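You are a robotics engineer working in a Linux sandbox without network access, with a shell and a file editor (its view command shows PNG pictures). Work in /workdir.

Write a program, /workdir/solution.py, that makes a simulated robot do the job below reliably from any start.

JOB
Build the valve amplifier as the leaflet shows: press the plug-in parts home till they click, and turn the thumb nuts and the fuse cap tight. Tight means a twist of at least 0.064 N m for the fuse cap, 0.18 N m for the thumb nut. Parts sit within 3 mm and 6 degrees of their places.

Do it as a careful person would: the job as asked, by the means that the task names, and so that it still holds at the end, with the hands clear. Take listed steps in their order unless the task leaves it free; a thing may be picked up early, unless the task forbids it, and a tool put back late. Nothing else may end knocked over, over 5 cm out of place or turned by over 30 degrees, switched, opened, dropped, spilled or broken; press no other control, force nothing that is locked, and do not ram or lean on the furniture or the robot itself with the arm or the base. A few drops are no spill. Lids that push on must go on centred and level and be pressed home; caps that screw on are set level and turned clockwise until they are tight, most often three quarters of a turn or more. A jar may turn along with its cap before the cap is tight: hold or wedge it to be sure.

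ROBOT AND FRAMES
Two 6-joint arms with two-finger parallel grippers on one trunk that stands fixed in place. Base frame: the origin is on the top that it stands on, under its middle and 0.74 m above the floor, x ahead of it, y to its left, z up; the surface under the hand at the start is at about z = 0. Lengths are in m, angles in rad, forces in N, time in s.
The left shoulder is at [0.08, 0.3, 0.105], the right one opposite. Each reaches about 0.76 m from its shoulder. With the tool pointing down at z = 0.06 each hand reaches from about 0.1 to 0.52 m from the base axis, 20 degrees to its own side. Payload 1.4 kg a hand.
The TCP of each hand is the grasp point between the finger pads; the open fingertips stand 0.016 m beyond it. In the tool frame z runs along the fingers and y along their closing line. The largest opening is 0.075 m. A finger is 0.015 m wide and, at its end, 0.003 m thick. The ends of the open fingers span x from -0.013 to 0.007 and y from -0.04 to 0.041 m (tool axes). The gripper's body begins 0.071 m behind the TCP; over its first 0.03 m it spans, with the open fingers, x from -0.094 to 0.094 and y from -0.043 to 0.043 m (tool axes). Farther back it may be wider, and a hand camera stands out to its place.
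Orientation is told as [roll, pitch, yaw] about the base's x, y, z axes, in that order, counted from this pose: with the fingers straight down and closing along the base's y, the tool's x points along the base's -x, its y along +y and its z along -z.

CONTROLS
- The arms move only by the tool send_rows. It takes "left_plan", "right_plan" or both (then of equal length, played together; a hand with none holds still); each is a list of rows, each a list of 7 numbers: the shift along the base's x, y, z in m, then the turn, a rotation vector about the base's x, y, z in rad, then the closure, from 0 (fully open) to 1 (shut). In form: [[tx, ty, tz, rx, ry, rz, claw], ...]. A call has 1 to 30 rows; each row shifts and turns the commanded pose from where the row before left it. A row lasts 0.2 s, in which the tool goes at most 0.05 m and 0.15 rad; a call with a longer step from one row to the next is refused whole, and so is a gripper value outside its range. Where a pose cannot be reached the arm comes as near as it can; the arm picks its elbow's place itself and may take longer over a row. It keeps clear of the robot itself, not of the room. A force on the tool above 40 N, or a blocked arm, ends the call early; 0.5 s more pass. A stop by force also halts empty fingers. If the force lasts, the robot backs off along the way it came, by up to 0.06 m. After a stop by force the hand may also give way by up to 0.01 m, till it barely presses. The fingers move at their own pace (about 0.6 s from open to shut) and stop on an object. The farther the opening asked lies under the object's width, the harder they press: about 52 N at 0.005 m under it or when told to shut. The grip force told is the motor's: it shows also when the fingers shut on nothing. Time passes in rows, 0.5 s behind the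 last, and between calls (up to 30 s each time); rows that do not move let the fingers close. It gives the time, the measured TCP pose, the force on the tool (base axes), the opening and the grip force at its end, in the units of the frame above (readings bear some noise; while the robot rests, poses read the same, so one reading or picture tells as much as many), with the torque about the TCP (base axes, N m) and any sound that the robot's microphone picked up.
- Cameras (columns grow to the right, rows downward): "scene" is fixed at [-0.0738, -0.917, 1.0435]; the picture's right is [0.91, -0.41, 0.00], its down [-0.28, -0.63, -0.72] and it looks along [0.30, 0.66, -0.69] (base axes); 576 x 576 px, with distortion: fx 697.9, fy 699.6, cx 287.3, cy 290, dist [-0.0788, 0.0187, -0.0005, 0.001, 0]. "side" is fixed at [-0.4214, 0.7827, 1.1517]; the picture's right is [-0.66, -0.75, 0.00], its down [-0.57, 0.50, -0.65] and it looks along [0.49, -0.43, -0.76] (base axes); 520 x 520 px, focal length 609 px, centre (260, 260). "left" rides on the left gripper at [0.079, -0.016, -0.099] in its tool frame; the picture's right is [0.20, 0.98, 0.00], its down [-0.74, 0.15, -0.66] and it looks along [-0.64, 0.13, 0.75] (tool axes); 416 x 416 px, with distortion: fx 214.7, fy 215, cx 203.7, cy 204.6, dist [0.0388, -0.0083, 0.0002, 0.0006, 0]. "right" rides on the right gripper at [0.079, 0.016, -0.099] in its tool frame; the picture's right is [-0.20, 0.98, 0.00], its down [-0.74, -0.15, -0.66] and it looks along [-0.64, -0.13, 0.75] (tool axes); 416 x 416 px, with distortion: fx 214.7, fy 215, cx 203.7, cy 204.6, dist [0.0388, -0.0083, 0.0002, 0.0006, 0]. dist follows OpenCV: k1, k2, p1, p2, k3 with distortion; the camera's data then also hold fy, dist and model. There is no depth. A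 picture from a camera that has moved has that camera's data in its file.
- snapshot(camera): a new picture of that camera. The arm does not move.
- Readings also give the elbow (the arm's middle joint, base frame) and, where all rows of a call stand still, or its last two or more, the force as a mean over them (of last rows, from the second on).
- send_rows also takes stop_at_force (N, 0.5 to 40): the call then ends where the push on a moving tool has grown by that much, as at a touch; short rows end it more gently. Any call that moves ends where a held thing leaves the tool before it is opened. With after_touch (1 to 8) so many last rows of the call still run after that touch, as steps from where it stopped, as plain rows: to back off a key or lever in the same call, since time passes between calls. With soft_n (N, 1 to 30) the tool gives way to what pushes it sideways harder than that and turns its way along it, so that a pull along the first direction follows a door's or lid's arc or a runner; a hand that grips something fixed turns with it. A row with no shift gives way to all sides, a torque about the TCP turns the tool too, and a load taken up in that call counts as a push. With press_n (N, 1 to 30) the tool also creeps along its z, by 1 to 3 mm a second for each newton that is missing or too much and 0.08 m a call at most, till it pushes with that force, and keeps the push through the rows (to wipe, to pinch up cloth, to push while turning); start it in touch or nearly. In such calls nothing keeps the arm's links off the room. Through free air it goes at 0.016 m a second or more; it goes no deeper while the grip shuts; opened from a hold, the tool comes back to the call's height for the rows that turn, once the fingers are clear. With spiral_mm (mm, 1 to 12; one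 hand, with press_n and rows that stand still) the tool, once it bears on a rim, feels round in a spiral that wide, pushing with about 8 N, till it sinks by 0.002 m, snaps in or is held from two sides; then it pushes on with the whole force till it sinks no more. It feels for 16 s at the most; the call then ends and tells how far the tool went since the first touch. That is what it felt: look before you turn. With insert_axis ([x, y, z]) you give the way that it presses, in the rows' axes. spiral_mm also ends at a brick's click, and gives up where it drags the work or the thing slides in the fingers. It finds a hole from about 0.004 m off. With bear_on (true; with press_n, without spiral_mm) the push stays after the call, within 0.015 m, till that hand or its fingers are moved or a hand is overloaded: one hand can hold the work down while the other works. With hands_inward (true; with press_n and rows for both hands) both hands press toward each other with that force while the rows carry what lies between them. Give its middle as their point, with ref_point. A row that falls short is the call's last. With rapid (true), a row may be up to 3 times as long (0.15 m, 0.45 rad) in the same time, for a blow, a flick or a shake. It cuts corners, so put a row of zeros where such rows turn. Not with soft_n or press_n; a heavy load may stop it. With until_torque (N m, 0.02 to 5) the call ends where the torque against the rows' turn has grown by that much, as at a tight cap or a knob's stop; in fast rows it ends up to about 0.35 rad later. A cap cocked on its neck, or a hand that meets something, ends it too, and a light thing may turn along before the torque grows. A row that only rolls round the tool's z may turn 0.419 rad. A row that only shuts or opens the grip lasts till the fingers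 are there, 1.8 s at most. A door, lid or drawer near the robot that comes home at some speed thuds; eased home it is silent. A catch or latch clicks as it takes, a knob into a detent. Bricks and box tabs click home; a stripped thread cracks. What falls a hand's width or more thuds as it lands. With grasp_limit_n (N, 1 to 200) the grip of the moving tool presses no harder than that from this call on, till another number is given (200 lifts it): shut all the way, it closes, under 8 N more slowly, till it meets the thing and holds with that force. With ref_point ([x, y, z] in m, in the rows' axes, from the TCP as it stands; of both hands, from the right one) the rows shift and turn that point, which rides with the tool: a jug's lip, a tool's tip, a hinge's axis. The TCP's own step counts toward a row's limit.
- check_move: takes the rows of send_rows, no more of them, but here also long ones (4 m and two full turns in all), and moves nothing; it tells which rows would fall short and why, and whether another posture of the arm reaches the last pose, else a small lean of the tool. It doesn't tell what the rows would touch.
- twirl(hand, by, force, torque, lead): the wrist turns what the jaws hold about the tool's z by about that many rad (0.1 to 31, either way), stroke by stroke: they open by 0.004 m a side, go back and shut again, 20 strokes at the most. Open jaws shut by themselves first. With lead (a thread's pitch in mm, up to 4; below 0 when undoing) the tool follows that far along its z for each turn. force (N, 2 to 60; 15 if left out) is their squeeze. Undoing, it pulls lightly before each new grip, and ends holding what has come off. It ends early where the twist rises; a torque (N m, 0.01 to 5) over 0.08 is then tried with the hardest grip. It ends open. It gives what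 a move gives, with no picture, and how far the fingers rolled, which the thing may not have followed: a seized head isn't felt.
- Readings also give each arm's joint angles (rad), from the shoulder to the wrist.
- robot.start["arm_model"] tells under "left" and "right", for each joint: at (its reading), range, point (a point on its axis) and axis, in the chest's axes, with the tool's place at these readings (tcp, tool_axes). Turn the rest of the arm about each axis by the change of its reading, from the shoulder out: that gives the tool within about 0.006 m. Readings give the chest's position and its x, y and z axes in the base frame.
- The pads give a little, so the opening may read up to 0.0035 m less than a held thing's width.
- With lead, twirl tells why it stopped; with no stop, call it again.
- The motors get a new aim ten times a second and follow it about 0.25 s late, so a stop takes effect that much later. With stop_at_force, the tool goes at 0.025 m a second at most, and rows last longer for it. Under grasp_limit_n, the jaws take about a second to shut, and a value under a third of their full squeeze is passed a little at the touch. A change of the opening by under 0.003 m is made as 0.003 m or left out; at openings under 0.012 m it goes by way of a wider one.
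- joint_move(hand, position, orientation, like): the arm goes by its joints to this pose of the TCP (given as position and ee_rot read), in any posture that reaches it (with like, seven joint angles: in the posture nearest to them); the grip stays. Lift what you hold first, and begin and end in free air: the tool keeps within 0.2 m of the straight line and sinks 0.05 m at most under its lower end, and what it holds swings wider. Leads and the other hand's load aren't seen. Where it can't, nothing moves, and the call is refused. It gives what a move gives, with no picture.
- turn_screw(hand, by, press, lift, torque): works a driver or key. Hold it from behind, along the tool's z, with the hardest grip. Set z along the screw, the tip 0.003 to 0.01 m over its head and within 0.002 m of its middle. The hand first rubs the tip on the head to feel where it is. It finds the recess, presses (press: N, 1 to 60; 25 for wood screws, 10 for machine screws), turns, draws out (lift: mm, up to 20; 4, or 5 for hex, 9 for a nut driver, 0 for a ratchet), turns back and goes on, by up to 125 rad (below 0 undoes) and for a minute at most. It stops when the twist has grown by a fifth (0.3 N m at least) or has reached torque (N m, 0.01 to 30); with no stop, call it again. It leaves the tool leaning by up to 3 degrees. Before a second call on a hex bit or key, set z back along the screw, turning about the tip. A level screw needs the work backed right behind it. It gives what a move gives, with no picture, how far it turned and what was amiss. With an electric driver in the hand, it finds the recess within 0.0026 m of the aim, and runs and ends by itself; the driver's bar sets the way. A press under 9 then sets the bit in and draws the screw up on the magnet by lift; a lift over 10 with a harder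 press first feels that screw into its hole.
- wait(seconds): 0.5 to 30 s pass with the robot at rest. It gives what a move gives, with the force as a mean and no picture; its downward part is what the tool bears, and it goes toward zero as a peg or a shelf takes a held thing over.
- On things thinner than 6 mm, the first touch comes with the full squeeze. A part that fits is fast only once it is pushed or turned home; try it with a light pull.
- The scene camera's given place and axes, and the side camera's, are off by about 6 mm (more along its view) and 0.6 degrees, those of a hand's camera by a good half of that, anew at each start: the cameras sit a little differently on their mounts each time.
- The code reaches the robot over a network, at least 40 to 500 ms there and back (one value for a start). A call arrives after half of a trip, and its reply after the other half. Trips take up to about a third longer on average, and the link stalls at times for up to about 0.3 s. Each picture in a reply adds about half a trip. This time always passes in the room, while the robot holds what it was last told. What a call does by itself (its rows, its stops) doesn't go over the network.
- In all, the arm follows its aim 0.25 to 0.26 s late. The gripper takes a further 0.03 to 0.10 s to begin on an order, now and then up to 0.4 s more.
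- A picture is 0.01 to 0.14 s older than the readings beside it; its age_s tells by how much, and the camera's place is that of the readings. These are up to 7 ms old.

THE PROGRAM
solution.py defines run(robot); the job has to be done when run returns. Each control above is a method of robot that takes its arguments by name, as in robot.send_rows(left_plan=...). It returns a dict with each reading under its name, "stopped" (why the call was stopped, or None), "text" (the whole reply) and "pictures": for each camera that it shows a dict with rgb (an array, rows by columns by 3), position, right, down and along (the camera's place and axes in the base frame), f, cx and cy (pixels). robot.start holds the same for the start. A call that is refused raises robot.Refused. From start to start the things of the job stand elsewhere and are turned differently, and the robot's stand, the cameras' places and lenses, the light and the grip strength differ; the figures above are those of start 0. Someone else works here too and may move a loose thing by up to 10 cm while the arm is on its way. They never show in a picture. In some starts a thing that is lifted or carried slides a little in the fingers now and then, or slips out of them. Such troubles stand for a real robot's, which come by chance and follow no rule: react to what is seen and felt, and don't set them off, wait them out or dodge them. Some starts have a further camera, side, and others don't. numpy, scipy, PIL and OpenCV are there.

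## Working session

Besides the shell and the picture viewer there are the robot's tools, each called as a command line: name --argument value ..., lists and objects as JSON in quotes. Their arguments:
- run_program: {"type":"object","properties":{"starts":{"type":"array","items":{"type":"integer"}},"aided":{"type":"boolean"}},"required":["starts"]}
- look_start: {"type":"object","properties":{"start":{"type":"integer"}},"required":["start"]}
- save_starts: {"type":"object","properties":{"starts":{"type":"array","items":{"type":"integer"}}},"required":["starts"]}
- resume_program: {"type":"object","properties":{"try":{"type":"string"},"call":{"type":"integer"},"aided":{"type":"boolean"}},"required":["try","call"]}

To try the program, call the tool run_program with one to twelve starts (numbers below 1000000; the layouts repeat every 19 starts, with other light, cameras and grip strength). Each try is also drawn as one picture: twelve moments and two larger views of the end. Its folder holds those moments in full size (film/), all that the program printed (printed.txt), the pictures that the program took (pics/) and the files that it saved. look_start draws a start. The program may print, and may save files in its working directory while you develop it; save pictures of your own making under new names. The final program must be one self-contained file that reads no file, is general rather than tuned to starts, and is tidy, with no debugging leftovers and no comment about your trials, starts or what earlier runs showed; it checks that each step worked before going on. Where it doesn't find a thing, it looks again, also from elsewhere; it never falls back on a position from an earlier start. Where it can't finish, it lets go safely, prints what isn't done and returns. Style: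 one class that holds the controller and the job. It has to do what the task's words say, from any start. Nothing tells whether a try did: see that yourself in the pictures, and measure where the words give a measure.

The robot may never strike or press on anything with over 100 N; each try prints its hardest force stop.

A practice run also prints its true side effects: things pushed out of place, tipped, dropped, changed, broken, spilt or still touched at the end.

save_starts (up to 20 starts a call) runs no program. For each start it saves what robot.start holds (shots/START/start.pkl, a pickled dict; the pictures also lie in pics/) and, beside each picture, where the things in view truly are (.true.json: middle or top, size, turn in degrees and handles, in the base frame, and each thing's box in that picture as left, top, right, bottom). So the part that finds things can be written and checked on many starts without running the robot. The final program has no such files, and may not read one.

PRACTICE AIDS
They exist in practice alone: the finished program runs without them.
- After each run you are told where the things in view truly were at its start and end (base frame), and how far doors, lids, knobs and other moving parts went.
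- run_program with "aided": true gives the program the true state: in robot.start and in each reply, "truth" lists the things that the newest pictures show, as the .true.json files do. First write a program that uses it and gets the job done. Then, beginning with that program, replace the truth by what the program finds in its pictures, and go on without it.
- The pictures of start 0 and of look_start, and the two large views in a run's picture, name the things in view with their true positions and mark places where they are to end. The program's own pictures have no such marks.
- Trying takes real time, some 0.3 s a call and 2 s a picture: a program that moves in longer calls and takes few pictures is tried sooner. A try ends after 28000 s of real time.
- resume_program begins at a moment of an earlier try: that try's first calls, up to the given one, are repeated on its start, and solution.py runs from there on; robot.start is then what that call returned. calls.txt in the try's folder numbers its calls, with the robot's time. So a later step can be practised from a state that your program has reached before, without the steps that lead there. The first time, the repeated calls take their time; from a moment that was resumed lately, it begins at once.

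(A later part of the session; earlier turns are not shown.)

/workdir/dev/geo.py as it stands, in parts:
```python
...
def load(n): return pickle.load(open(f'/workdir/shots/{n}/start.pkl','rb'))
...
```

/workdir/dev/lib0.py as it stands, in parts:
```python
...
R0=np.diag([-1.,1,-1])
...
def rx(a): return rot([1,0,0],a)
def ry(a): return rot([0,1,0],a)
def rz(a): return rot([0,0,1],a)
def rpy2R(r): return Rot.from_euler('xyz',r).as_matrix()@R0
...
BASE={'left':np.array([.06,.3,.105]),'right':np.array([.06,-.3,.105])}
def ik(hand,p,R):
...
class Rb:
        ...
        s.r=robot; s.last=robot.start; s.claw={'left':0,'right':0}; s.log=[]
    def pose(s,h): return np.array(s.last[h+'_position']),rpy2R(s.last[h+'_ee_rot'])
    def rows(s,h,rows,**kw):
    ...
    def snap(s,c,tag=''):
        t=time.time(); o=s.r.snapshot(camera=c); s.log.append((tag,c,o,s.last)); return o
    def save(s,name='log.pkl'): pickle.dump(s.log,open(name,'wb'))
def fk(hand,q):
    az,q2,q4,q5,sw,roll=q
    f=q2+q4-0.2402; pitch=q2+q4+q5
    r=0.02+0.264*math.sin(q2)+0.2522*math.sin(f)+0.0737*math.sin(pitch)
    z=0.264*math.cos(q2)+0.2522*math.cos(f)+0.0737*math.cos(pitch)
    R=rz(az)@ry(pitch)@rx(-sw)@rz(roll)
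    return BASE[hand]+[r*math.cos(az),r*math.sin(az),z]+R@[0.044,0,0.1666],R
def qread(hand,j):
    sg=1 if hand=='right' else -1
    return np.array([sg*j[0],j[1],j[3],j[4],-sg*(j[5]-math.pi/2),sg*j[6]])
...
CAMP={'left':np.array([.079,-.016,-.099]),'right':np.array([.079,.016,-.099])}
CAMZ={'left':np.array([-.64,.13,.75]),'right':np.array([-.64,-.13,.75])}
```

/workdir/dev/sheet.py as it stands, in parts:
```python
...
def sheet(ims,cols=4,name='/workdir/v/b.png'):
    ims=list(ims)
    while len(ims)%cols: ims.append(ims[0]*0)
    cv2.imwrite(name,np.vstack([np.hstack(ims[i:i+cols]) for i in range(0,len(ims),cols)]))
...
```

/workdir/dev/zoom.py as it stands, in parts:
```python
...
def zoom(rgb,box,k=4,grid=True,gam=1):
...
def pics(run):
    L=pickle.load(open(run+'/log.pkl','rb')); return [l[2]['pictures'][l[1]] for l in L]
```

```bash
cd /workdir/dev; cat > vis0.py <<'EOF'
"""first edge tracker, for measuring the chassis"""
import numpy as np, cv2, math
from scipy.spatial.transform import Rotation as Rot
class Lens:
    def __init__(s,p):
        s.f=np.array([p['f'],p.get('fy',p['f'])]); s.c=np.array([p['cx'],p['cy']]); s.d=np.array(p.get('dist',[0]*5),float)
    def proj(s,X):
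        z=np.maximum(X[...,2:],1e-3); n=np.clip(X[...,:2]/z,-1.8,1.8); x,y=n[...,0],n[...,1]; r2=x*x+y*y
        k1,k2,p1,p2,k3=s.d; g=1+r2*(k1+r2*(k2+r2*k3))
        return np.stack([x*g+2*p1*x*y+p2*(r2+2*x*x),y*g+p1*(r2+2*y*y)+2*p2*x*y],-1)*s.f+s.c
    def rays(s,uv):
        K=np.array([[s.f[0],0,s.c[0]],[0,s.f[1],s.c[1]],[0,0,1]])
        n=cv2.undistortPoints(np.asarray(uv,float).reshape(-1,1,2),K,s.d).reshape(-1,2)
        return np.c_[n,np.ones(len(n))]
def T_of(R,p):
    T=np.eye(4);T[:3,:3]=R;T[:3,3]=p;return T
def inv(T): return T_of(T[:3,:3].T,-T[:3,:3].T@T[:3,3])
def exp6(d): return T_of(Rot.from_rotvec(d[:3]).as_matrix(),d[3:])
def log6(T): return np.r_[Rot.from_matrix(T[:3,:3]).as_rotvec(),T[:3,3]]
def camT(p):
    R=np.array([p['right'],p['down'],p['along']],float).T; u,_,v=np.linalg.svd(R); return T_of(u@v,p['position'])
def ap(T,P): return P@T[:3,:3].T+T[:3,3]
COL=dict(plate=(160,150,130),red=(95,30,25),redside=(60,22,26),white=(215,205,175),whiteside=(135,125,100),brass=(140,120,55),brassside=(105,88,38),
 brown=(75,48,33),brownside=(48,32,22),black=(45,42,37),blackside=(26,24,19),steel=(150,140,120),steelside=(115,107,90),gold=(170,125,50),goldside=(130,92,35),mat=(80,100,110))
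G0=dict(px=160,py=109,pz=53,bx=165,by=115,bz=51,b0=6,s1=90,s2=30,sy=-46,sr=13,sz=60,rx=64,ry=12,rr=20,ri=18,rz=62,orr=16,oi=8.5,oz=62,
 fx=-137,fr=7,fi=3.5,fz=72,tx=120,ty=77,tr=3,tz=106,qx=148,qr=5.5,qz=88,q2=106,kx=59,ky=-93,kz=67,mx=45,m0=47,m1=107,mz=110)
def model(g):
    g=type('G',(),{k:v/1e3 for k,v in g.items()})
    tubes=[];z=g.pz
    for s in (-1,1):
        tubes+=[(s*g.s1,g.sy,0,g.sr,z,g.sz,'white'),(s*g.s2,g.sy,0,g.sr,z,g.sz,'white'),(s*g.rx,g.ry,g.ri,g.rr,z,g.rz,'brass'),
          (s*g.tx,g.ty,0,g.tr,z,g.tz,'steel'),(s*g.qx,g.sy,0,g.qr,z,g.qz,'gold'),(s*g.qx,g.sy,0,g.tr,g.qz,g.q2,'steel'),(s*g.kx,g.ky,0,g.tr,z,g.kz,'steel')]
    tubes+=[(0,g.ry,g.oi,g.orr,z,g.oz,'brown'),(g.fx,g.ry,0,g.fr,z,g.fz,'black')]
    boxes=[((-g.px,-g.py,z-.0001),(g.px,g.py,z),'plate'),((-g.bx,-g.by,g.b0),(g.bx,g.by,g.bz),'red'),((-g.mx,g.m0,z),(g.mx,g.m1,g.mz),'black')]
    return tubes,boxes
def cast(tubes,boxes,o,d):
    """nearest hit: depth, colour"""
    best=np.where(d[:,2]<0,-o[2]/np.minimum(d[:,2],-1e-9),9.); col=np.tile(COL['mat'],(len(d),1)).astype(float)
    def put(t,ok,c):
        m=ok&(t>0)&(t<best); best[m]=t[m]; col[m]=c
    a=d[:,0]**2+d[:,1]**2+1e-12
    for x,y,ri,ro,z0,z1,c in tubes:
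        ox,oy=o[0]-x,o[1]-y; b=(ox*d[:,0]+oy*d[:,1])/a
        t=(z1-o[2])/d[:,2]; r=np.hypot(ox+t*d[:,0],oy+t*d[:,1]); put(t,(r<ro)&(r>=ri),COL[c])
        for rr,sg in ((ro,-1),(ri,1)):
            if rr==0: continue
            D=b*b-(ox*ox+oy*oy-rr*rr)/a; t=-b+sg*np.sqrt(np.maximum(D,0)); z=o[2]+t*d[:,2]
            put(t,(D>0)&(z>z0)&(z<z1),COL[c+'side'])
    for lo,hi,c in boxes:
        t0=(np.array(lo)-o)/d; t1=(np.array(hi)-o)/d; n=np.minimum(t0,t1); t=n.max(1); hit=t<np.maximum(t0,t1).min(1)
        top=n.argmax(1)==2; put(t,hit&top,COL[c]); put(t,hit&~top,COL.get(c+'side',COL[c]))
    return best,col
def edges(tubes,boxes,o):
    P=[];T=[]
    for x,y,ri,ro,z0,z1,c in tubes:
        for r in (ri,ro):
            if r==0: continue
            n={'white':28,'brass':36,'brown':28,'black':16}.get(c,8); a=np.arange(n)*2*np.pi/n
            for z in (z0,z1):
                P.append(np.c_[x+r*np.cos(a),y+r*np.sin(a),np.full(n,z)]);T.append(np.c_[-np.sin(a),np.cos(a),0*a])
        dd=math.hypot(o[0]-x,o[1]-y)
        if c in('steel','gold','black'):
            n=8 if c!='black' else 5
            for s in (-1,1):
                a=math.atan2(o[1]-y,o[0]-x)+s*math.acos(min(1,ro/dd))
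                P.append(np.c_[np.full(n,x+ro*math.cos(a)),np.full(n,y+ro*math.sin(a)),z0+(z1-z0)*(np.arange(n)+.5)/n]);T.append(np.tile([0,0,1.],(n,1)))
    for lo,hi,c in boxes:
        B=np.array([lo,hi])
        for ax in range(3):
            n={'plate':(64,44,0),'red':(40,28,5),'black':(14,10,10)}[c][ax]
            for i in (0,1):
                for j in (0,1):
                    if c=='plate' and ((ax==0 and j==0) or (ax==1 and i==0)): continue
                    p=np.zeros((n,3)); p[:,ax]=B[0,ax]+(B[1,ax]-B[0,ax])*(.05+.9*(np.arange(n)+.5)/max(n,1)); p[:,(ax+1)%3]=B[i,(ax+1)%3]; p[:,(ax+2)%3]=B[j,(ax+2)%3]
                    P.append(p);T.append(np.tile(np.eye(3)[ax],(n,1)))
    return np.vstack(P),np.vstack(T)
def sample(img,uv):
    return cv2.remap(img,uv[...,0].astype(np.float32),uv[...,1].astype(np.float32),cv2.INTER_LINEAR,borderMode=cv2.BORDER_REPLICATE)
def match(img,mask,L,Tc,M,rng):
    """Tc camera in model frame. returns idx, normals, measured uv, weights"""
    o=Tc[:3,3]; P,T=edges(*M,o); W=inv(Tc); X=ap(W,P); uv=L.proj(X); t=L.proj(ap(W,P+T*1e-4))-uv
    n=np.c_[-t[:,1],t[:,0]]/(np.linalg.norm(t,axis=1)[:,None]+1e-12)
    h,w=mask.shape
    ok=(X[:,2]>.03)&(uv>3).all(1)&(uv<[w-4,h-4]).all(1)&(np.hypot(X[:,0],X[:,1])<1.5*X[:,2]); i=np.nonzero(ok)[0]
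    i=i[mask[uv[i,1].astype(int),uv[i,0].astype(int)]>0]
    c=[];z=[]
    for s in (-1.,0,1.):
        d=L.rays(uv[i]+s*n[i])@Tc[:3,:3].T; zz,cc=cast(*M,o,d); c.append(cc);z.append(zz)
    D=c[2]-c[0]; keep=(z[1]>X[i,2]-.0015)&(np.linalg.norm(D,axis=1)>25)
    i=i[keep];D=D[keep]; mag=np.linalg.norm(D,axis=1); D=D/mag[:,None]
    s=np.arange(-rng-1,rng+1.01,.5)
    pr=sample(img,uv[i,None]+s[None,:,None]*n[i,None]); g3=(pr[:,2:]-pr[:,:-2]); s=s[1:-1]
    g=np.einsum('nsk,nk->ns',g3,D); g=g-.5*np.sqrt(np.maximum((g3**2).sum(2)-g*g,0))
    pk=(g[:,1:-1]>=g[:,2:])&(g[:,1:-1]>g[:,:-2])
    sc=np.where(pk,np.minimum(g[:,1:-1],mag[:,None]*.35)*np.exp(-.5*(s[1:-1]/rng)**2),0); k=sc.argmax(1)+1; a=np.arange(len(i))
    gm,g0,gp=g[a,k-1],g[a,k],g[a,k+1]; off=s[k]+.5*.5*(gm-gp)/np.minimum(gm-2*g0+gp,-1e-6)
    good=sc.max(1)>3
    return i[good],P[i[good]],n[i[good]],(uv[i]+off[:,None]*n[i])[good],np.clip(g0[good]/15,0,1)
def jac(L,X,n):
    z=X[:,2]; g=np.c_[n*L.f/z[:,None],-(n*L.f*X[:,:2]).sum(1)/z**2]
    return np.c_[np.cross(X,g),g]
def track(img,mask,L,Tc,M,ranges=(12,8,5,3,2,2)):
    for r in ranges:
        i,P,n,m,w=match(img,mask,L,Tc,M,r)
        for it in range(4):
            X=ap(inv(Tc),P); e=((m-L.proj(X))*n).sum(1); ww=w/(1+(e/(r*.25))**2); J=jac(L,X,n)
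            d=np.linalg.solve(J.T@(J*ww[:,None])+np.diag([100]*3+[1e4]*3),J.T@(ww*e)); Tc=Tc@inv(exp6(d))
    return Tc,(i,P,n,m,w,e)
EOF
cat > ba1.py <<'EOF'
from vis0 import *; from zoom import *
import time
np.set_printoptions(precision=2,suppress=True,linewidth=170)
P=pics('../runs/004_start18')[:60]
Tch=T_of(Rot.from_euler('z',-89,degrees=True).as_matrix(),[.311,.03,0])
st=np.array([p['rgb'] for p in P]); mask=(np.percentile(st.max(3),75,axis=0)>85).astype(np.uint8); mask[330:]=0; mask=cv2.erode(mask,np.ones((9,9)))
cv2.imwrite('../v/mask.png',mask*255)
L=Lens(P[0]); M=model(G0)
from lib0 import *
Lg=pickle.load(open('../runs/004_start18/log.pkl','rb'))
# start from the correction found for view 5
T5=inv(Tch)@camT(P[5]); T5t=T_of(Rot.from_rotvec(np.radians([1.73,4.135,-4.8])).as_matrix()@T5[:3,:3],T5[:3,3]+[-.0053,0,-.002]); C=inv(T5)@T5t
out=[];vis=[]
t0=time.time()
for k,p in enumerate(P):
    img=cv2.GaussianBlur(p['rgb'].astype(np.float32),(0,0),.6)
    T0=inv(Tch)@camT(p); best=None
    for CC in ([C] if k==0 else [C,Cl]):
        Tc,(i,PP,n,m,w,e)=track(img,mask,L,T0@CC,M,(16,12,8,5,3,2,2)); sc=(w*(abs(e)<.7)).sum()
        if best is None or sc>best[0]: best=(sc,Tc,PP,m,e)
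    sc,Tc,PP,m,e=best; Cl=inv(T0)@Tc
    print(k,len(e),int(sc),np.median(abs(e)).round(2),log6(Cl)*[57.3,57.3,57.3,1e3,1e3,1e3]); out.append(Tc)
    im=zoom(p['rgb'],(0,0,416,250),2,False)
    for u,ee in zip(L.proj(ap(inv(Tc),PP)),e): cv2.circle(im,tuple(int(v) for v in (u+.5)*2),1,(0,255,0) if abs(ee)<.7 else (0,0,255),-1)
    vis.append(lab(im,k))
print(time.time()-t0)
pickle.dump(out,open('poses18.pkl','wb')); sheet(vis[::10],2)
EOF
python3 ba1.py
```

```text
0 635 371 0.51 [ 0.35 -1.03  6.18  6.68 -2.31 -4.55]
1 679 366 0.53 [ 0.81 -1.07  6.31  6.56 -1.09 -2.56]
2 738 474 0.41 [ 1.35 -1.14  6.05  7.36  1.6  -4.04]
3 857 573 0.34 [ 1.22 -1.63  6.39  7.67  1.31 -5.03]
4 930 574 0.43 [ 0.22 -1.53  6.81  7.12 -0.26 -4.05]
5 807 454 0.52 [-0.55 -1.28  6.7   5.65 -3.41 -3.61]
6 814 500 0.44 [ 0.4  -0.86  6.49  5.18  0.68 -2.86]
7 829 509 0.44 [-0.12 -1.32  6.9   5.63 -0.38 -1.92]
8 824 473 0.46 [-1.06 -1.39  6.74  5.05 -2.27 -2.37]
9 661 341 0.55 [-1.44 -2.04  6.41  7.62 -4.43 -4.98]
10 695 374 0.51 [-1.83 -1.91  6.4   7.08 -4.67 -2.42]
11 828 503 0.43 [-2.09 -1.78  6.49  7.61 -6.27 -1.89]
12 765 469 0.47 [-2.71 -1.95  6.13  7.7  -8.01  0.26]
13 701 390 0.48 [-2.68 -2.35  5.82  6.96 -8.1  -1.98]
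14 722 420 0.48 [-3.16 -3.15  5.37  9.1  -8.71 -0.59]
15 683 366 0.51 [ -2.8   -3.28   5.9   10.61 -10.01  -1.75]
16 713 413 0.49 [-2.3  -2.63  6.52 10.47 -8.86  0.75]
17 529 238 0.68 [-2.43 -2.88  6.07 11.09 -9.49 -0.41]
18 681 339 0.59 [-2.25 -2.38  5.34 10.21 -8.63 -0.61]
19 656 369 0.47 [-2.06 -2.2   5.18  9.6  -8.27 -1.21]
20 657 404 0.44 [-1.63 -1.75  5.25  8.79 -6.41 -2.6 ]
21 701 383 0.52 [-1.65 -1.71  5.36  7.98 -6.01 -2.97]
22 832 503 0.44 [-2.06 -1.62  5.95  6.87 -8.47 -1.82]
23 870 529 0.42 [-1.63 -1.36  6.02  7.34 -6.73 -0.55]
24 752 470 0.43 [-1.23 -1.3   6.51  8.21 -7.31  0.27]
25 815 550 0.39 [-0.64 -1.27  6.76  8.26 -5.33  0.25]
26 703 363 0.57 [-0.16 -1.48  6.79  7.63 -3.56 -1.92]
27 770 446 0.5 [ 0.87 -1.46  6.95  8.06  1.11 -1.94]
28 939 653 0.38 [ 1.37 -1.66  6.98 10.14  3.57 -3.86]
29 952 639 0.39 [-0.25 -1.72  7.16  9.61 -2.65 -2.94]
30 953 610 0.42 [-0.67 -2.19  7.4   9.95 -3.69 -2.18]
31 592 290 0.58 [-1.12 -2.    6.82  7.3  -2.77 -3.18]
32 857 516 0.47 [ 0.97 -1.73  6.89  7.72 -1.32 -3.75]
33 1021 701 0.39 [-0.21 -1.54  6.31  8.54 -3.74 -4.66]
34 822 542 0.4 [-0.83 -1.21  5.93 10.4  -5.52 -0.6 ]
35 807 471 0.47 [-1.35 -1.71  5.74 10.01 -7.98 -0.76]
36 418 215 0.53 [-2.03 -3.32  5.04 11.87 -5.78 -2.62]
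37 604 311 0.56 [ -2.75  -2.89   5.43   6.83 -10.02  -2.72]
38 867 555 0.43 [-2.99 -3.6   5.67 11.86 -8.9  -0.59]
39 580 323 0.48 [ 0.79 -0.45  6.57  2.11 -0.89 -0.79]
40 607 339 0.53 [ 2.37 -1.31  6.33  7.53  5.59 -2.17]
41 536 297 0.46 [ 3.16 -1.65  6.19  7.99  7.39 -2.05]
42 687 394 0.5 [ 2.5  -1.79  6.22  9.07  6.91 -3.88]
43 621 323 0.56 [ 2.67 -2.03  6.45 10.95  7.41 -4.37]
44 588 293 0.62 [ 3.47 -2.66  6.02 12.84  7.28 -3.98]
45 768 472 0.48 [ 3.54 -2.67  5.17 12.64  9.04 -6.78]
46 596 359 0.51 [ 4.15 -3.12  4.67 10.02  8.9  -5.37]
47 460 262 0.5 [ 3.64 -2.51  4.85 10.16  6.96 -5.35]
48 567 349 0.52 [ 4.24 -3.57  3.55 12.69  6.46 -5.73]
49 732 483 0.42 [ 3.94 -3.52  4.1   9.52  5.67 -4.15]
50 844 595 0.36 [ 3.22 -3.79  4.27  8.1   4.88 -4.41]
51 725 489 0.47 [ 3.26 -2.66  5.43  7.9   4.38 -4.23]
52 621 394 0.46 [ 2.42 -1.3   6.15  7.64  3.   -3.83]
53 812 563 0.34 [ 2.1  -1.41  6.23  6.18  1.98 -4.98]
54 496 298 0.44 [ 2.43 -1.08  6.25  6.56  1.98 -2.7 ]
55 573 323 0.54 [ 2.85 -1.59  5.74  7.45  2.63 -3.71]
56 821 572 0.36 [ 3.41 -2.77  5.71 10.71  6.73 -6.03]
57 640 414 0.44 [ 4.02 -4.08  4.31 11.74  3.83 -4.48]
58 652 382 0.41 [ 3.56 -3.81  5.89 16.49  8.01 -4.96]
59 878 622 0.36 [ 2.2  -1.97  6.22  8.15 -0.29 -4.72]
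7.863550186157227
```

View /workdir/v/b.png

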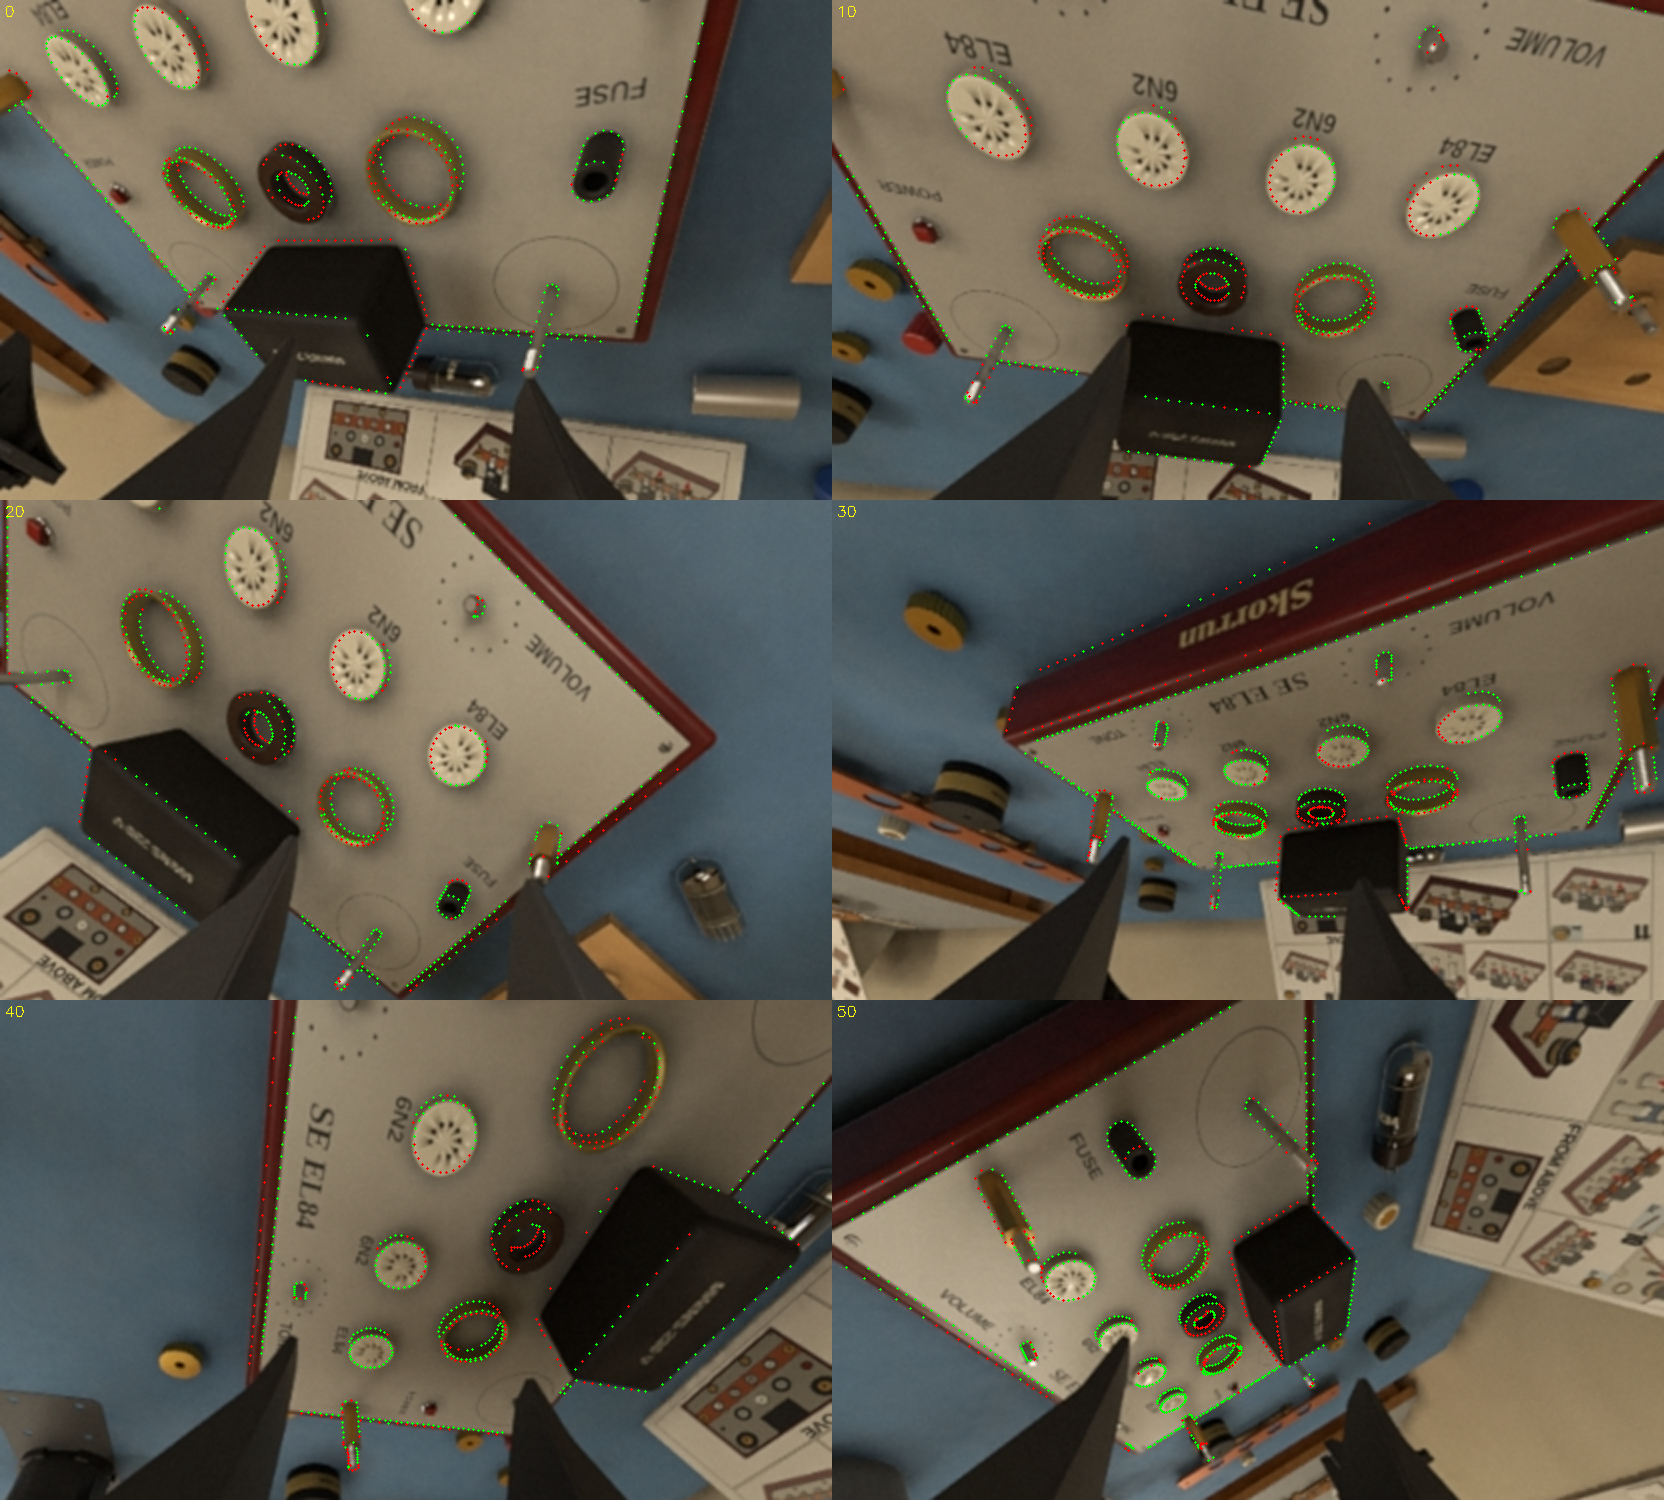

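```bash
cd /workdir/dev; cat > ba2.py <<'EOF'
from vis0 import *; from zoom import *
np.set_printoptions(precision=2,suppress=True,linewidth=170)
P=pics('../runs/004_start18')[:60]; mask=cv2.imread('../v/mask.png',0); L=Lens(P[0])
poses=pickle.load(open('poses18.pkl','rb')); imgs=[cv2.GaussianBlur(p['rgb'].astype(np.float32),(0,0),.5) for p in P]
G=dict(G0); G.update(b0=10,sr=13.5,rr=21,ri=19,mx=44,m0=48,m1=106); names=[k for k in G if k not in('s1','pz')]
for it in range(9):
    M=model(G); H=np.eye(len(names))*.5; g=np.zeros(len(names)); E=[]; keep=[]
    Ms=[model({**G,k:G[k]+.01}) for k in names]
    for k,img in enumerate(imgs):
        Tc,(i,PP,n,m,w,e)=track(img,mask,L,poses[k],M,(3 if it<4 else 2,)); poses[k]=Tc
        W=inv(Tc); X=ap(W,PP); e=((m-L.proj(X))*n).sum(1); ww=w/(1+(e/(.8 if it<4 else .35))**2); J=jac(L,X,n)
        P0=edges(*M,Tc[:3,3])[0][i]
        Jg=np.array([(((edges(*Mk,Tc[:3,3])[0][i]-P0)@W[:3,:3].T)*J[:,3:]).sum(1)/.01 for Mk in Ms]).T
        A=J.T@(J*ww[:,None]); B=J.T@(Jg*ww[:,None]); Jr=Jg-J@np.linalg.solve(A,B)
        H+=Jr.T@(Jr*ww[:,None]); g+=Jr.T@(ww*e); E.append(e); keep.append((A,B))
    d=np.linalg.solve(H,g)*1.3
    for k,x in zip(names,d): G[k]+=x
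    for k,(A,B) in enumerate(keep): poses[k]=poses[k]@inv(exp6(-np.linalg.solve(A,B@d)))
    print(it,np.median(abs(np.concatenate(E))),abs(d).max())
print({k:round(float(v),2) for k,v in G.items()})
pickle.dump((G,poses),open('poses18b.pkl','wb'))
EOF
time python3 ba2.py
```

```text
0 0.4599313166330977 1.9568701087831524
1 0.3101801624759652 0.6345602176761194
2 0.30773198371078536 0.592169255236188
3 0.3106756587338748 0.43515875298100276
4 0.29152327701247516 0.2605389111779525
5 0.2816695480914846 0.19907171630959847
6 0.2737882801104867 0.140660775332105
7 0.27279280629381214 0.11821517092385615
8 0.27277237002722327 0.08872607698403862
{'px': 160.6, 'py': 109.38, 'pz': 53.0, 'bx': 167.56, 'by': 116.73, 'bz': 49.44, 'b0': 13.25, 's1': 90.0, 's2': 29.65, 'sy': -45.95, 'sr': 13.59, 'sz': 60.04, 'rx': 63.49, 'ry': 11.58, 'rr': 19.34, 'ri': 19.33, 'rz': 61.67, 'orr': 17.21, 'oi': 9.64, 'oz': 64.08, 'fx': -137.95, 'fr': 6.81, 'fi': 3.5, 'fz': 73.2, 'tx': 120.86, 'ty': 77.19, 'tr': 2.95, 'tz': 105.46, 'qx': 148.35, 'qr': 5.01, 'qz': 90.75, 'q2': 103.8, 'kx': 59.32, 'ky': -93.79, 'kz': 66.44, 'mx': 44.68, 'm0': 50.36, 'm1': 107.56, 'mz': 109.96}
real	0m39.259s
user	1m8.873s
sys	0m0.132s
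```

```bash
cd /workdir/dev; cat > kin1.py <<'EOF'
from vis0 import *; from zoom import *; from lib0 import *
from scipy.optimize import least_squares
np.set_printoptions(precision=2,suppress=True,linewidth=170)
Lg=pickle.load(open('../runs/004_start18/log.pkl','rb'))[:60]
G,poses=pickle.load(open('poses18b.pkl','rb')); h='left'
Q=np.array([qread(h,l[3][h+'_joint angles']) for l in Lg])
Tr=[T_of(rpy2R(l[3][h+'_ee_rot']),l[3][h+'_position']) for l in Lg]
C=[inv(t)@camT(l[2]['pictures'][h]) for t,l in zip(Tr,Lg)]
print('cam in tool',np.mean([log6(c) for c in C],0)*1e3,np.std([log6(c) for c in C],0)*1e3)
C=exp6(np.mean([log6(c) for c in C],0))
F=lambda q:T_of(*fk(h,q)[::-1])
print('fk-read',np.std([log6(inv(F(q))@t) for q,t in zip(Q,Tr)],0)*1e3,np.mean([log6(inv(F(q))@t) for q,t in zip(Q,Tr)],0)*1e3)
Q=np.array([ik(h,*(lambda T:(T[:3,3],T[:3,:3]))(camT(l[2]['pictures'][h])@inv(C))) for l in Lg])
def frames(q):
    az,q2,q4,q5,sw,roll=q; out=[]
    T=T_of(rz(az),BASE[h]); out.append((T,2,1))
    T=T@T_of(ry(q2),[.02,0,0]); out.append((T,1,1))
    T=T@T_of(ry(q4-.2402),[0,0,.264]); out.append((T,1,1))
    T=T@T_of(ry(q5+.2402),[0,0,.2522]); out.append((T,1,1))
    T=T@T_of(rx(-sw),[0,0,.0737]); out.append((T,0,-1))
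    T=T@T_of(rz(roll),[0,0,0]); out.append((T,2,1))
    return out
def tau(q):
    f=frames(q); mass=[(1,1.3,[0,0,.13]),(2,1.0,[0.01,0,.125]),(3,.45,[0,0,.05]),(4,.4,[0,0,.02]),(5,.5,[0.01,0,.07])]
    t=np.zeros(6)
    for j,(T,a,s) in enumerate(f):
        for k,m,c in mass:
            if k>=j: t[j]+=s*T[:3,a]@np.cross(ap(f[k][0],np.array(c))-T[:3,3],[0,0,-9.81*m])
    return t
TAU=np.array([tau(q) for q in Q]); dQ=np.sign(np.diff(Q,axis=0,prepend=Q[:1]))
def fit(feat,show=False):
    nf=feat.shape[2]
    def res(x):
        Tc=T_of(rz(np.radians(-89)+x[0]),[.311+x[1],.03+x[2],x[3]]); CC=C@exp6(x[5:11]); A=x[11:].reshape(6,nf); r=[]
        for q,p,f in zip(Q,poses,feat):
            p=p.copy(); p[:3,3]=(p[:3,3]-[0,0,.053])*(1+x[4])+[0,0,.053]
            r.append(log6(inv(F(q+(A*f).sum(1))@CC)@Tc@p)*[300,300,300,1000,1000,1000])
        return np.r_[np.ravel(r),x[:3]/[.005,.0003,.0003],x[5:11]/[.005,.005,.005,.003,.003,.003],x[11:]/.1]
    s=least_squares(res,np.zeros(11+6*nf),loss='soft_l1'); r=s.fun[:360].reshape(-1,6)
    print('rms deg,mm',r.std(0)/[300/57.3,300/57.3,300/57.3,1,1,1],'chassis',s.x[:5]*1e3,'cam',s.x[5:11]*1e3); print(np.degrees(s.x[11:].reshape(6,nf).T))
    return s
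one=np.ones((60,6))
if __name__=='__main__':
  fit(np.stack([one],2)); s=fit(np.stack([one,TAU],2)); fit(np.stack([one,TAU,dQ],2)); fit(np.stack([one,TAU,np.tanh(TAU/.02)],2)); fit(np.stack([one,TAU,np.sin(Q),np.cos(Q)],2))
EOF
time python3 kin1.py
```

```text
cam in tool [-598.92 -487.86 1302.94   78.48  -15.84  -99.18] [3.18 3.83 3.81 1.   0.93 0.52]
fk-read [1.04 1.09 0.97 0.24 0.25 0.25] [-0.06 -0.13  0.06 -0.06 -0.02 -0.06]
rms deg,mm [0.2  0.23 0.26 0.9  1.04 0.76] chassis [ -5.82  -0.37   7.25   0.77 -17.49] cam [ 7.07 -0.46  0.59 -1.7  -0.79 -3.91]
[[-0.48  0.21  0.2   0.89  3.22  5.74]]
rms deg,mm [0.19 0.23 0.25 0.89 1.09 0.79] chassis [ -7.54  -0.35   6.39   0.32 -16.45] cam [ 6.84 -0.46  0.6  -1.72 -1.23 -3.62]
[[-0.56  0.29 -1.38  0.96  3.23  5.75]
 [-0.    0.01  0.29 -0.   -0.41  2.08]]
rms deg,mm [0.18 0.22 0.21 0.76 0.97 0.72] chassis [ -6.84  -0.36   6.5    1.35 -17.14] cam [ 6.77 -0.5   0.56 -1.72 -1.13 -3.61]
[[-0.57  0.22 -1.34  1.22  3.26  5.71]
 [ 0.    0.03  0.23 -0.2  -0.71  1.48]
 [-0.09 -0.07  0.04 -0.1  -0.09 -0.09]]
rms deg,mm [0.19 0.23 0.25 0.88 1.09 0.8 ] chassis [ -7.36  -0.35   6.47   0.22 -16.61] cam [ 6.47 -0.48  0.57 -1.71 -1.28 -3.54]
[[-0.55  0.18 -0.64  0.77  3.22  5.75]
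 [ 0.    0.    0.27  0.01 -1.12  0.5 ]
 [ 0.    0.12 -0.64  0.18  0.09  0.06]]
rms deg,mm [0.21 0.24 0.23 0.84 1.11 0.84] chassis [-15.53  -0.3    1.89  -3.11  -2.35] cam [ 7.07 -0.51  0.56 -1.63 -2.96 -4.45]
[[-0.46  0.41 -2.34  2.12  1.71  5.74]
 [ 0.    0.1   0.09  0.29 -0.33  0.77]
 [ 0.6   0.17  1.14 -0.79 -0.01 -0.1 ]
 [-0.25 -0.   -1.57 -1.29  1.58 -0.05]]
real	0m14.191s
user	0m20.178s
sys	0m0.100s
```

```bash
cd /workdir; cat > dev/e3.py <<'EOF'
def camq(pic,h):
    return pic['position']
def run(robot):
    t0=time.time(); print('wall start',t0)
    b=Rb(robot); rng=np.random.default_rng(1)
    T=robot.start['truth']; c=np.array(T[0]['centre'])
    cmd={h:ik(h,*b.pose(h)) for h in BASE}
    def go(h,q1,claw=None,hold=0):
        q0=cmd[h]; n=1
        if claw is not None: b.claw[h]=claw
        while True:
            P=[fk(h,q0+(q1-q0)*(0.5-0.5*math.cos(math.pi*k/n))) for k in range(n+1)]
            rows=[[*(B[0]-A[0]),*Rot.from_matrix(B[1]@A[1].T).as_rotvec(),b.claw[h]] for A,B in zip(P,P[1:])]
            r=np.array(rows)
            if np.linalg.norm(r[:,:3],axis=1).max()<.045 and np.linalg.norm(r[:,3:6],axis=1).max()<.14: break
            n+=1
        rows+=[[0]*6+[b.claw[h]]]*hold
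        for i in range(0,len(rows),30): b.rows(h,rows[i:i+30])
        cmd[h]=q1.copy()
    def qm(h): return ik(h,*b.pose(h))
    home={'left':np.array([.3,-.1,1.5,1.2,0,0]),'right':np.array([-.3,-.1,1.5,1.2,0,0])}
    for h in BASE: go(h,home[h])
    h='left'
    for k in range(3):
        o=robot.snapshot(camera=h); print('settle',o['pictures'][h]['position'],o['pictures'][h]['along'],o['pictures'][h]['age_s'])
    for j in range(6):
        out=[]
        for s in [1]*5+[-1]*8+[1]*3:
            q=cmd[h].copy(); q[j]+=s*.005; go(h,q); out.append((qm(h)-cmd[h])*1e3)
        print('joint',j,np.round(np.array(out)[:,j],1)); print('   others',np.round(out[-1],1))
    print('time',time.time()-t0)
    for h in BASE:
        poses=[]
        while len(poses)<14:
            p=np.r_[c[:2]+rng.uniform(-.17,.17,2),rng.uniform(.145,.2)]
            az=math.atan2(p[1]-BASE[h][1],p[0]-BASE[h][0])
            R=rz(az)@ry(rng.uniform(-.7,.35))@rx(rng.uniform(-.35,.35))@rz(rng.uniform(-1.6,1.6))@R0
            q=ik(h,p,R)
            if not ok(q,.06) or q[2]<.6 or p[0]>.46: continue
            cp=p+R@CAMP[h]; d=R@(CAMZ[h]+[.25,0,.2]); hit=cp+d*(.04-cp[2])/d[2]
            if cp[2]<.18 or np.linalg.norm(hit[:2]-c[:2])>.1: continue
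            poses.append(q)
        q=cmd[h]
        while poses:
            i=int(np.argmin([np.abs(x-q).max() for x in poses])); q0=q; q=poses.pop(i)
            go(h,q,hold=2); b.snap(h,'chassis'); print(h,np.round((qm(h)-q)*1e3,1),np.sign(q-q0))
        go(h,home[h])
    for h in BASE:
        go(h,np.array([0,-.2,1.3,.55,0,0]))
        for cl in (0,.2,.4,.6,.8,.9,1):
            go(h,cmd[h],cl,4); b.snap(h,'open'); print(cl,b.last[h+'_width'])
        go(h,cmd[h],0,4)
    # right camera looks at the left hand
    go('right',ik('right',[.36,-.06,.36],rz(.7)@ry(-.9)@R0))
    for cl in (0,.6):
      for az,pit,roll in ((-.6,-1.2,0),(-.6,-1.2,.8),(-.6,-1.2,1.57),(-.6,-1.2,-.8),(-.6,-1.2,-1.57),(-.9,-1.4,-1.57),(-.9,-1.4,0),(-.9,-1.4,1.57),(-.6,-.7,1.57),(-.6,-.7,0),(-.6,-.7,-1.57)):
        q=ik('left',[.40,.06,.27],rz(az)@ry(pit)@rz(roll)@R0)
        if not ok(q): print('skip',az,pit,roll); continue
        go('left',q,cl,3); b.snap('right','hand')
    b.save(); print('wall end',time.time(),time.time()-t0)
EOF
cat dev/lib0.py dev/e3.py > solution.py
```

```text
(no output)
```

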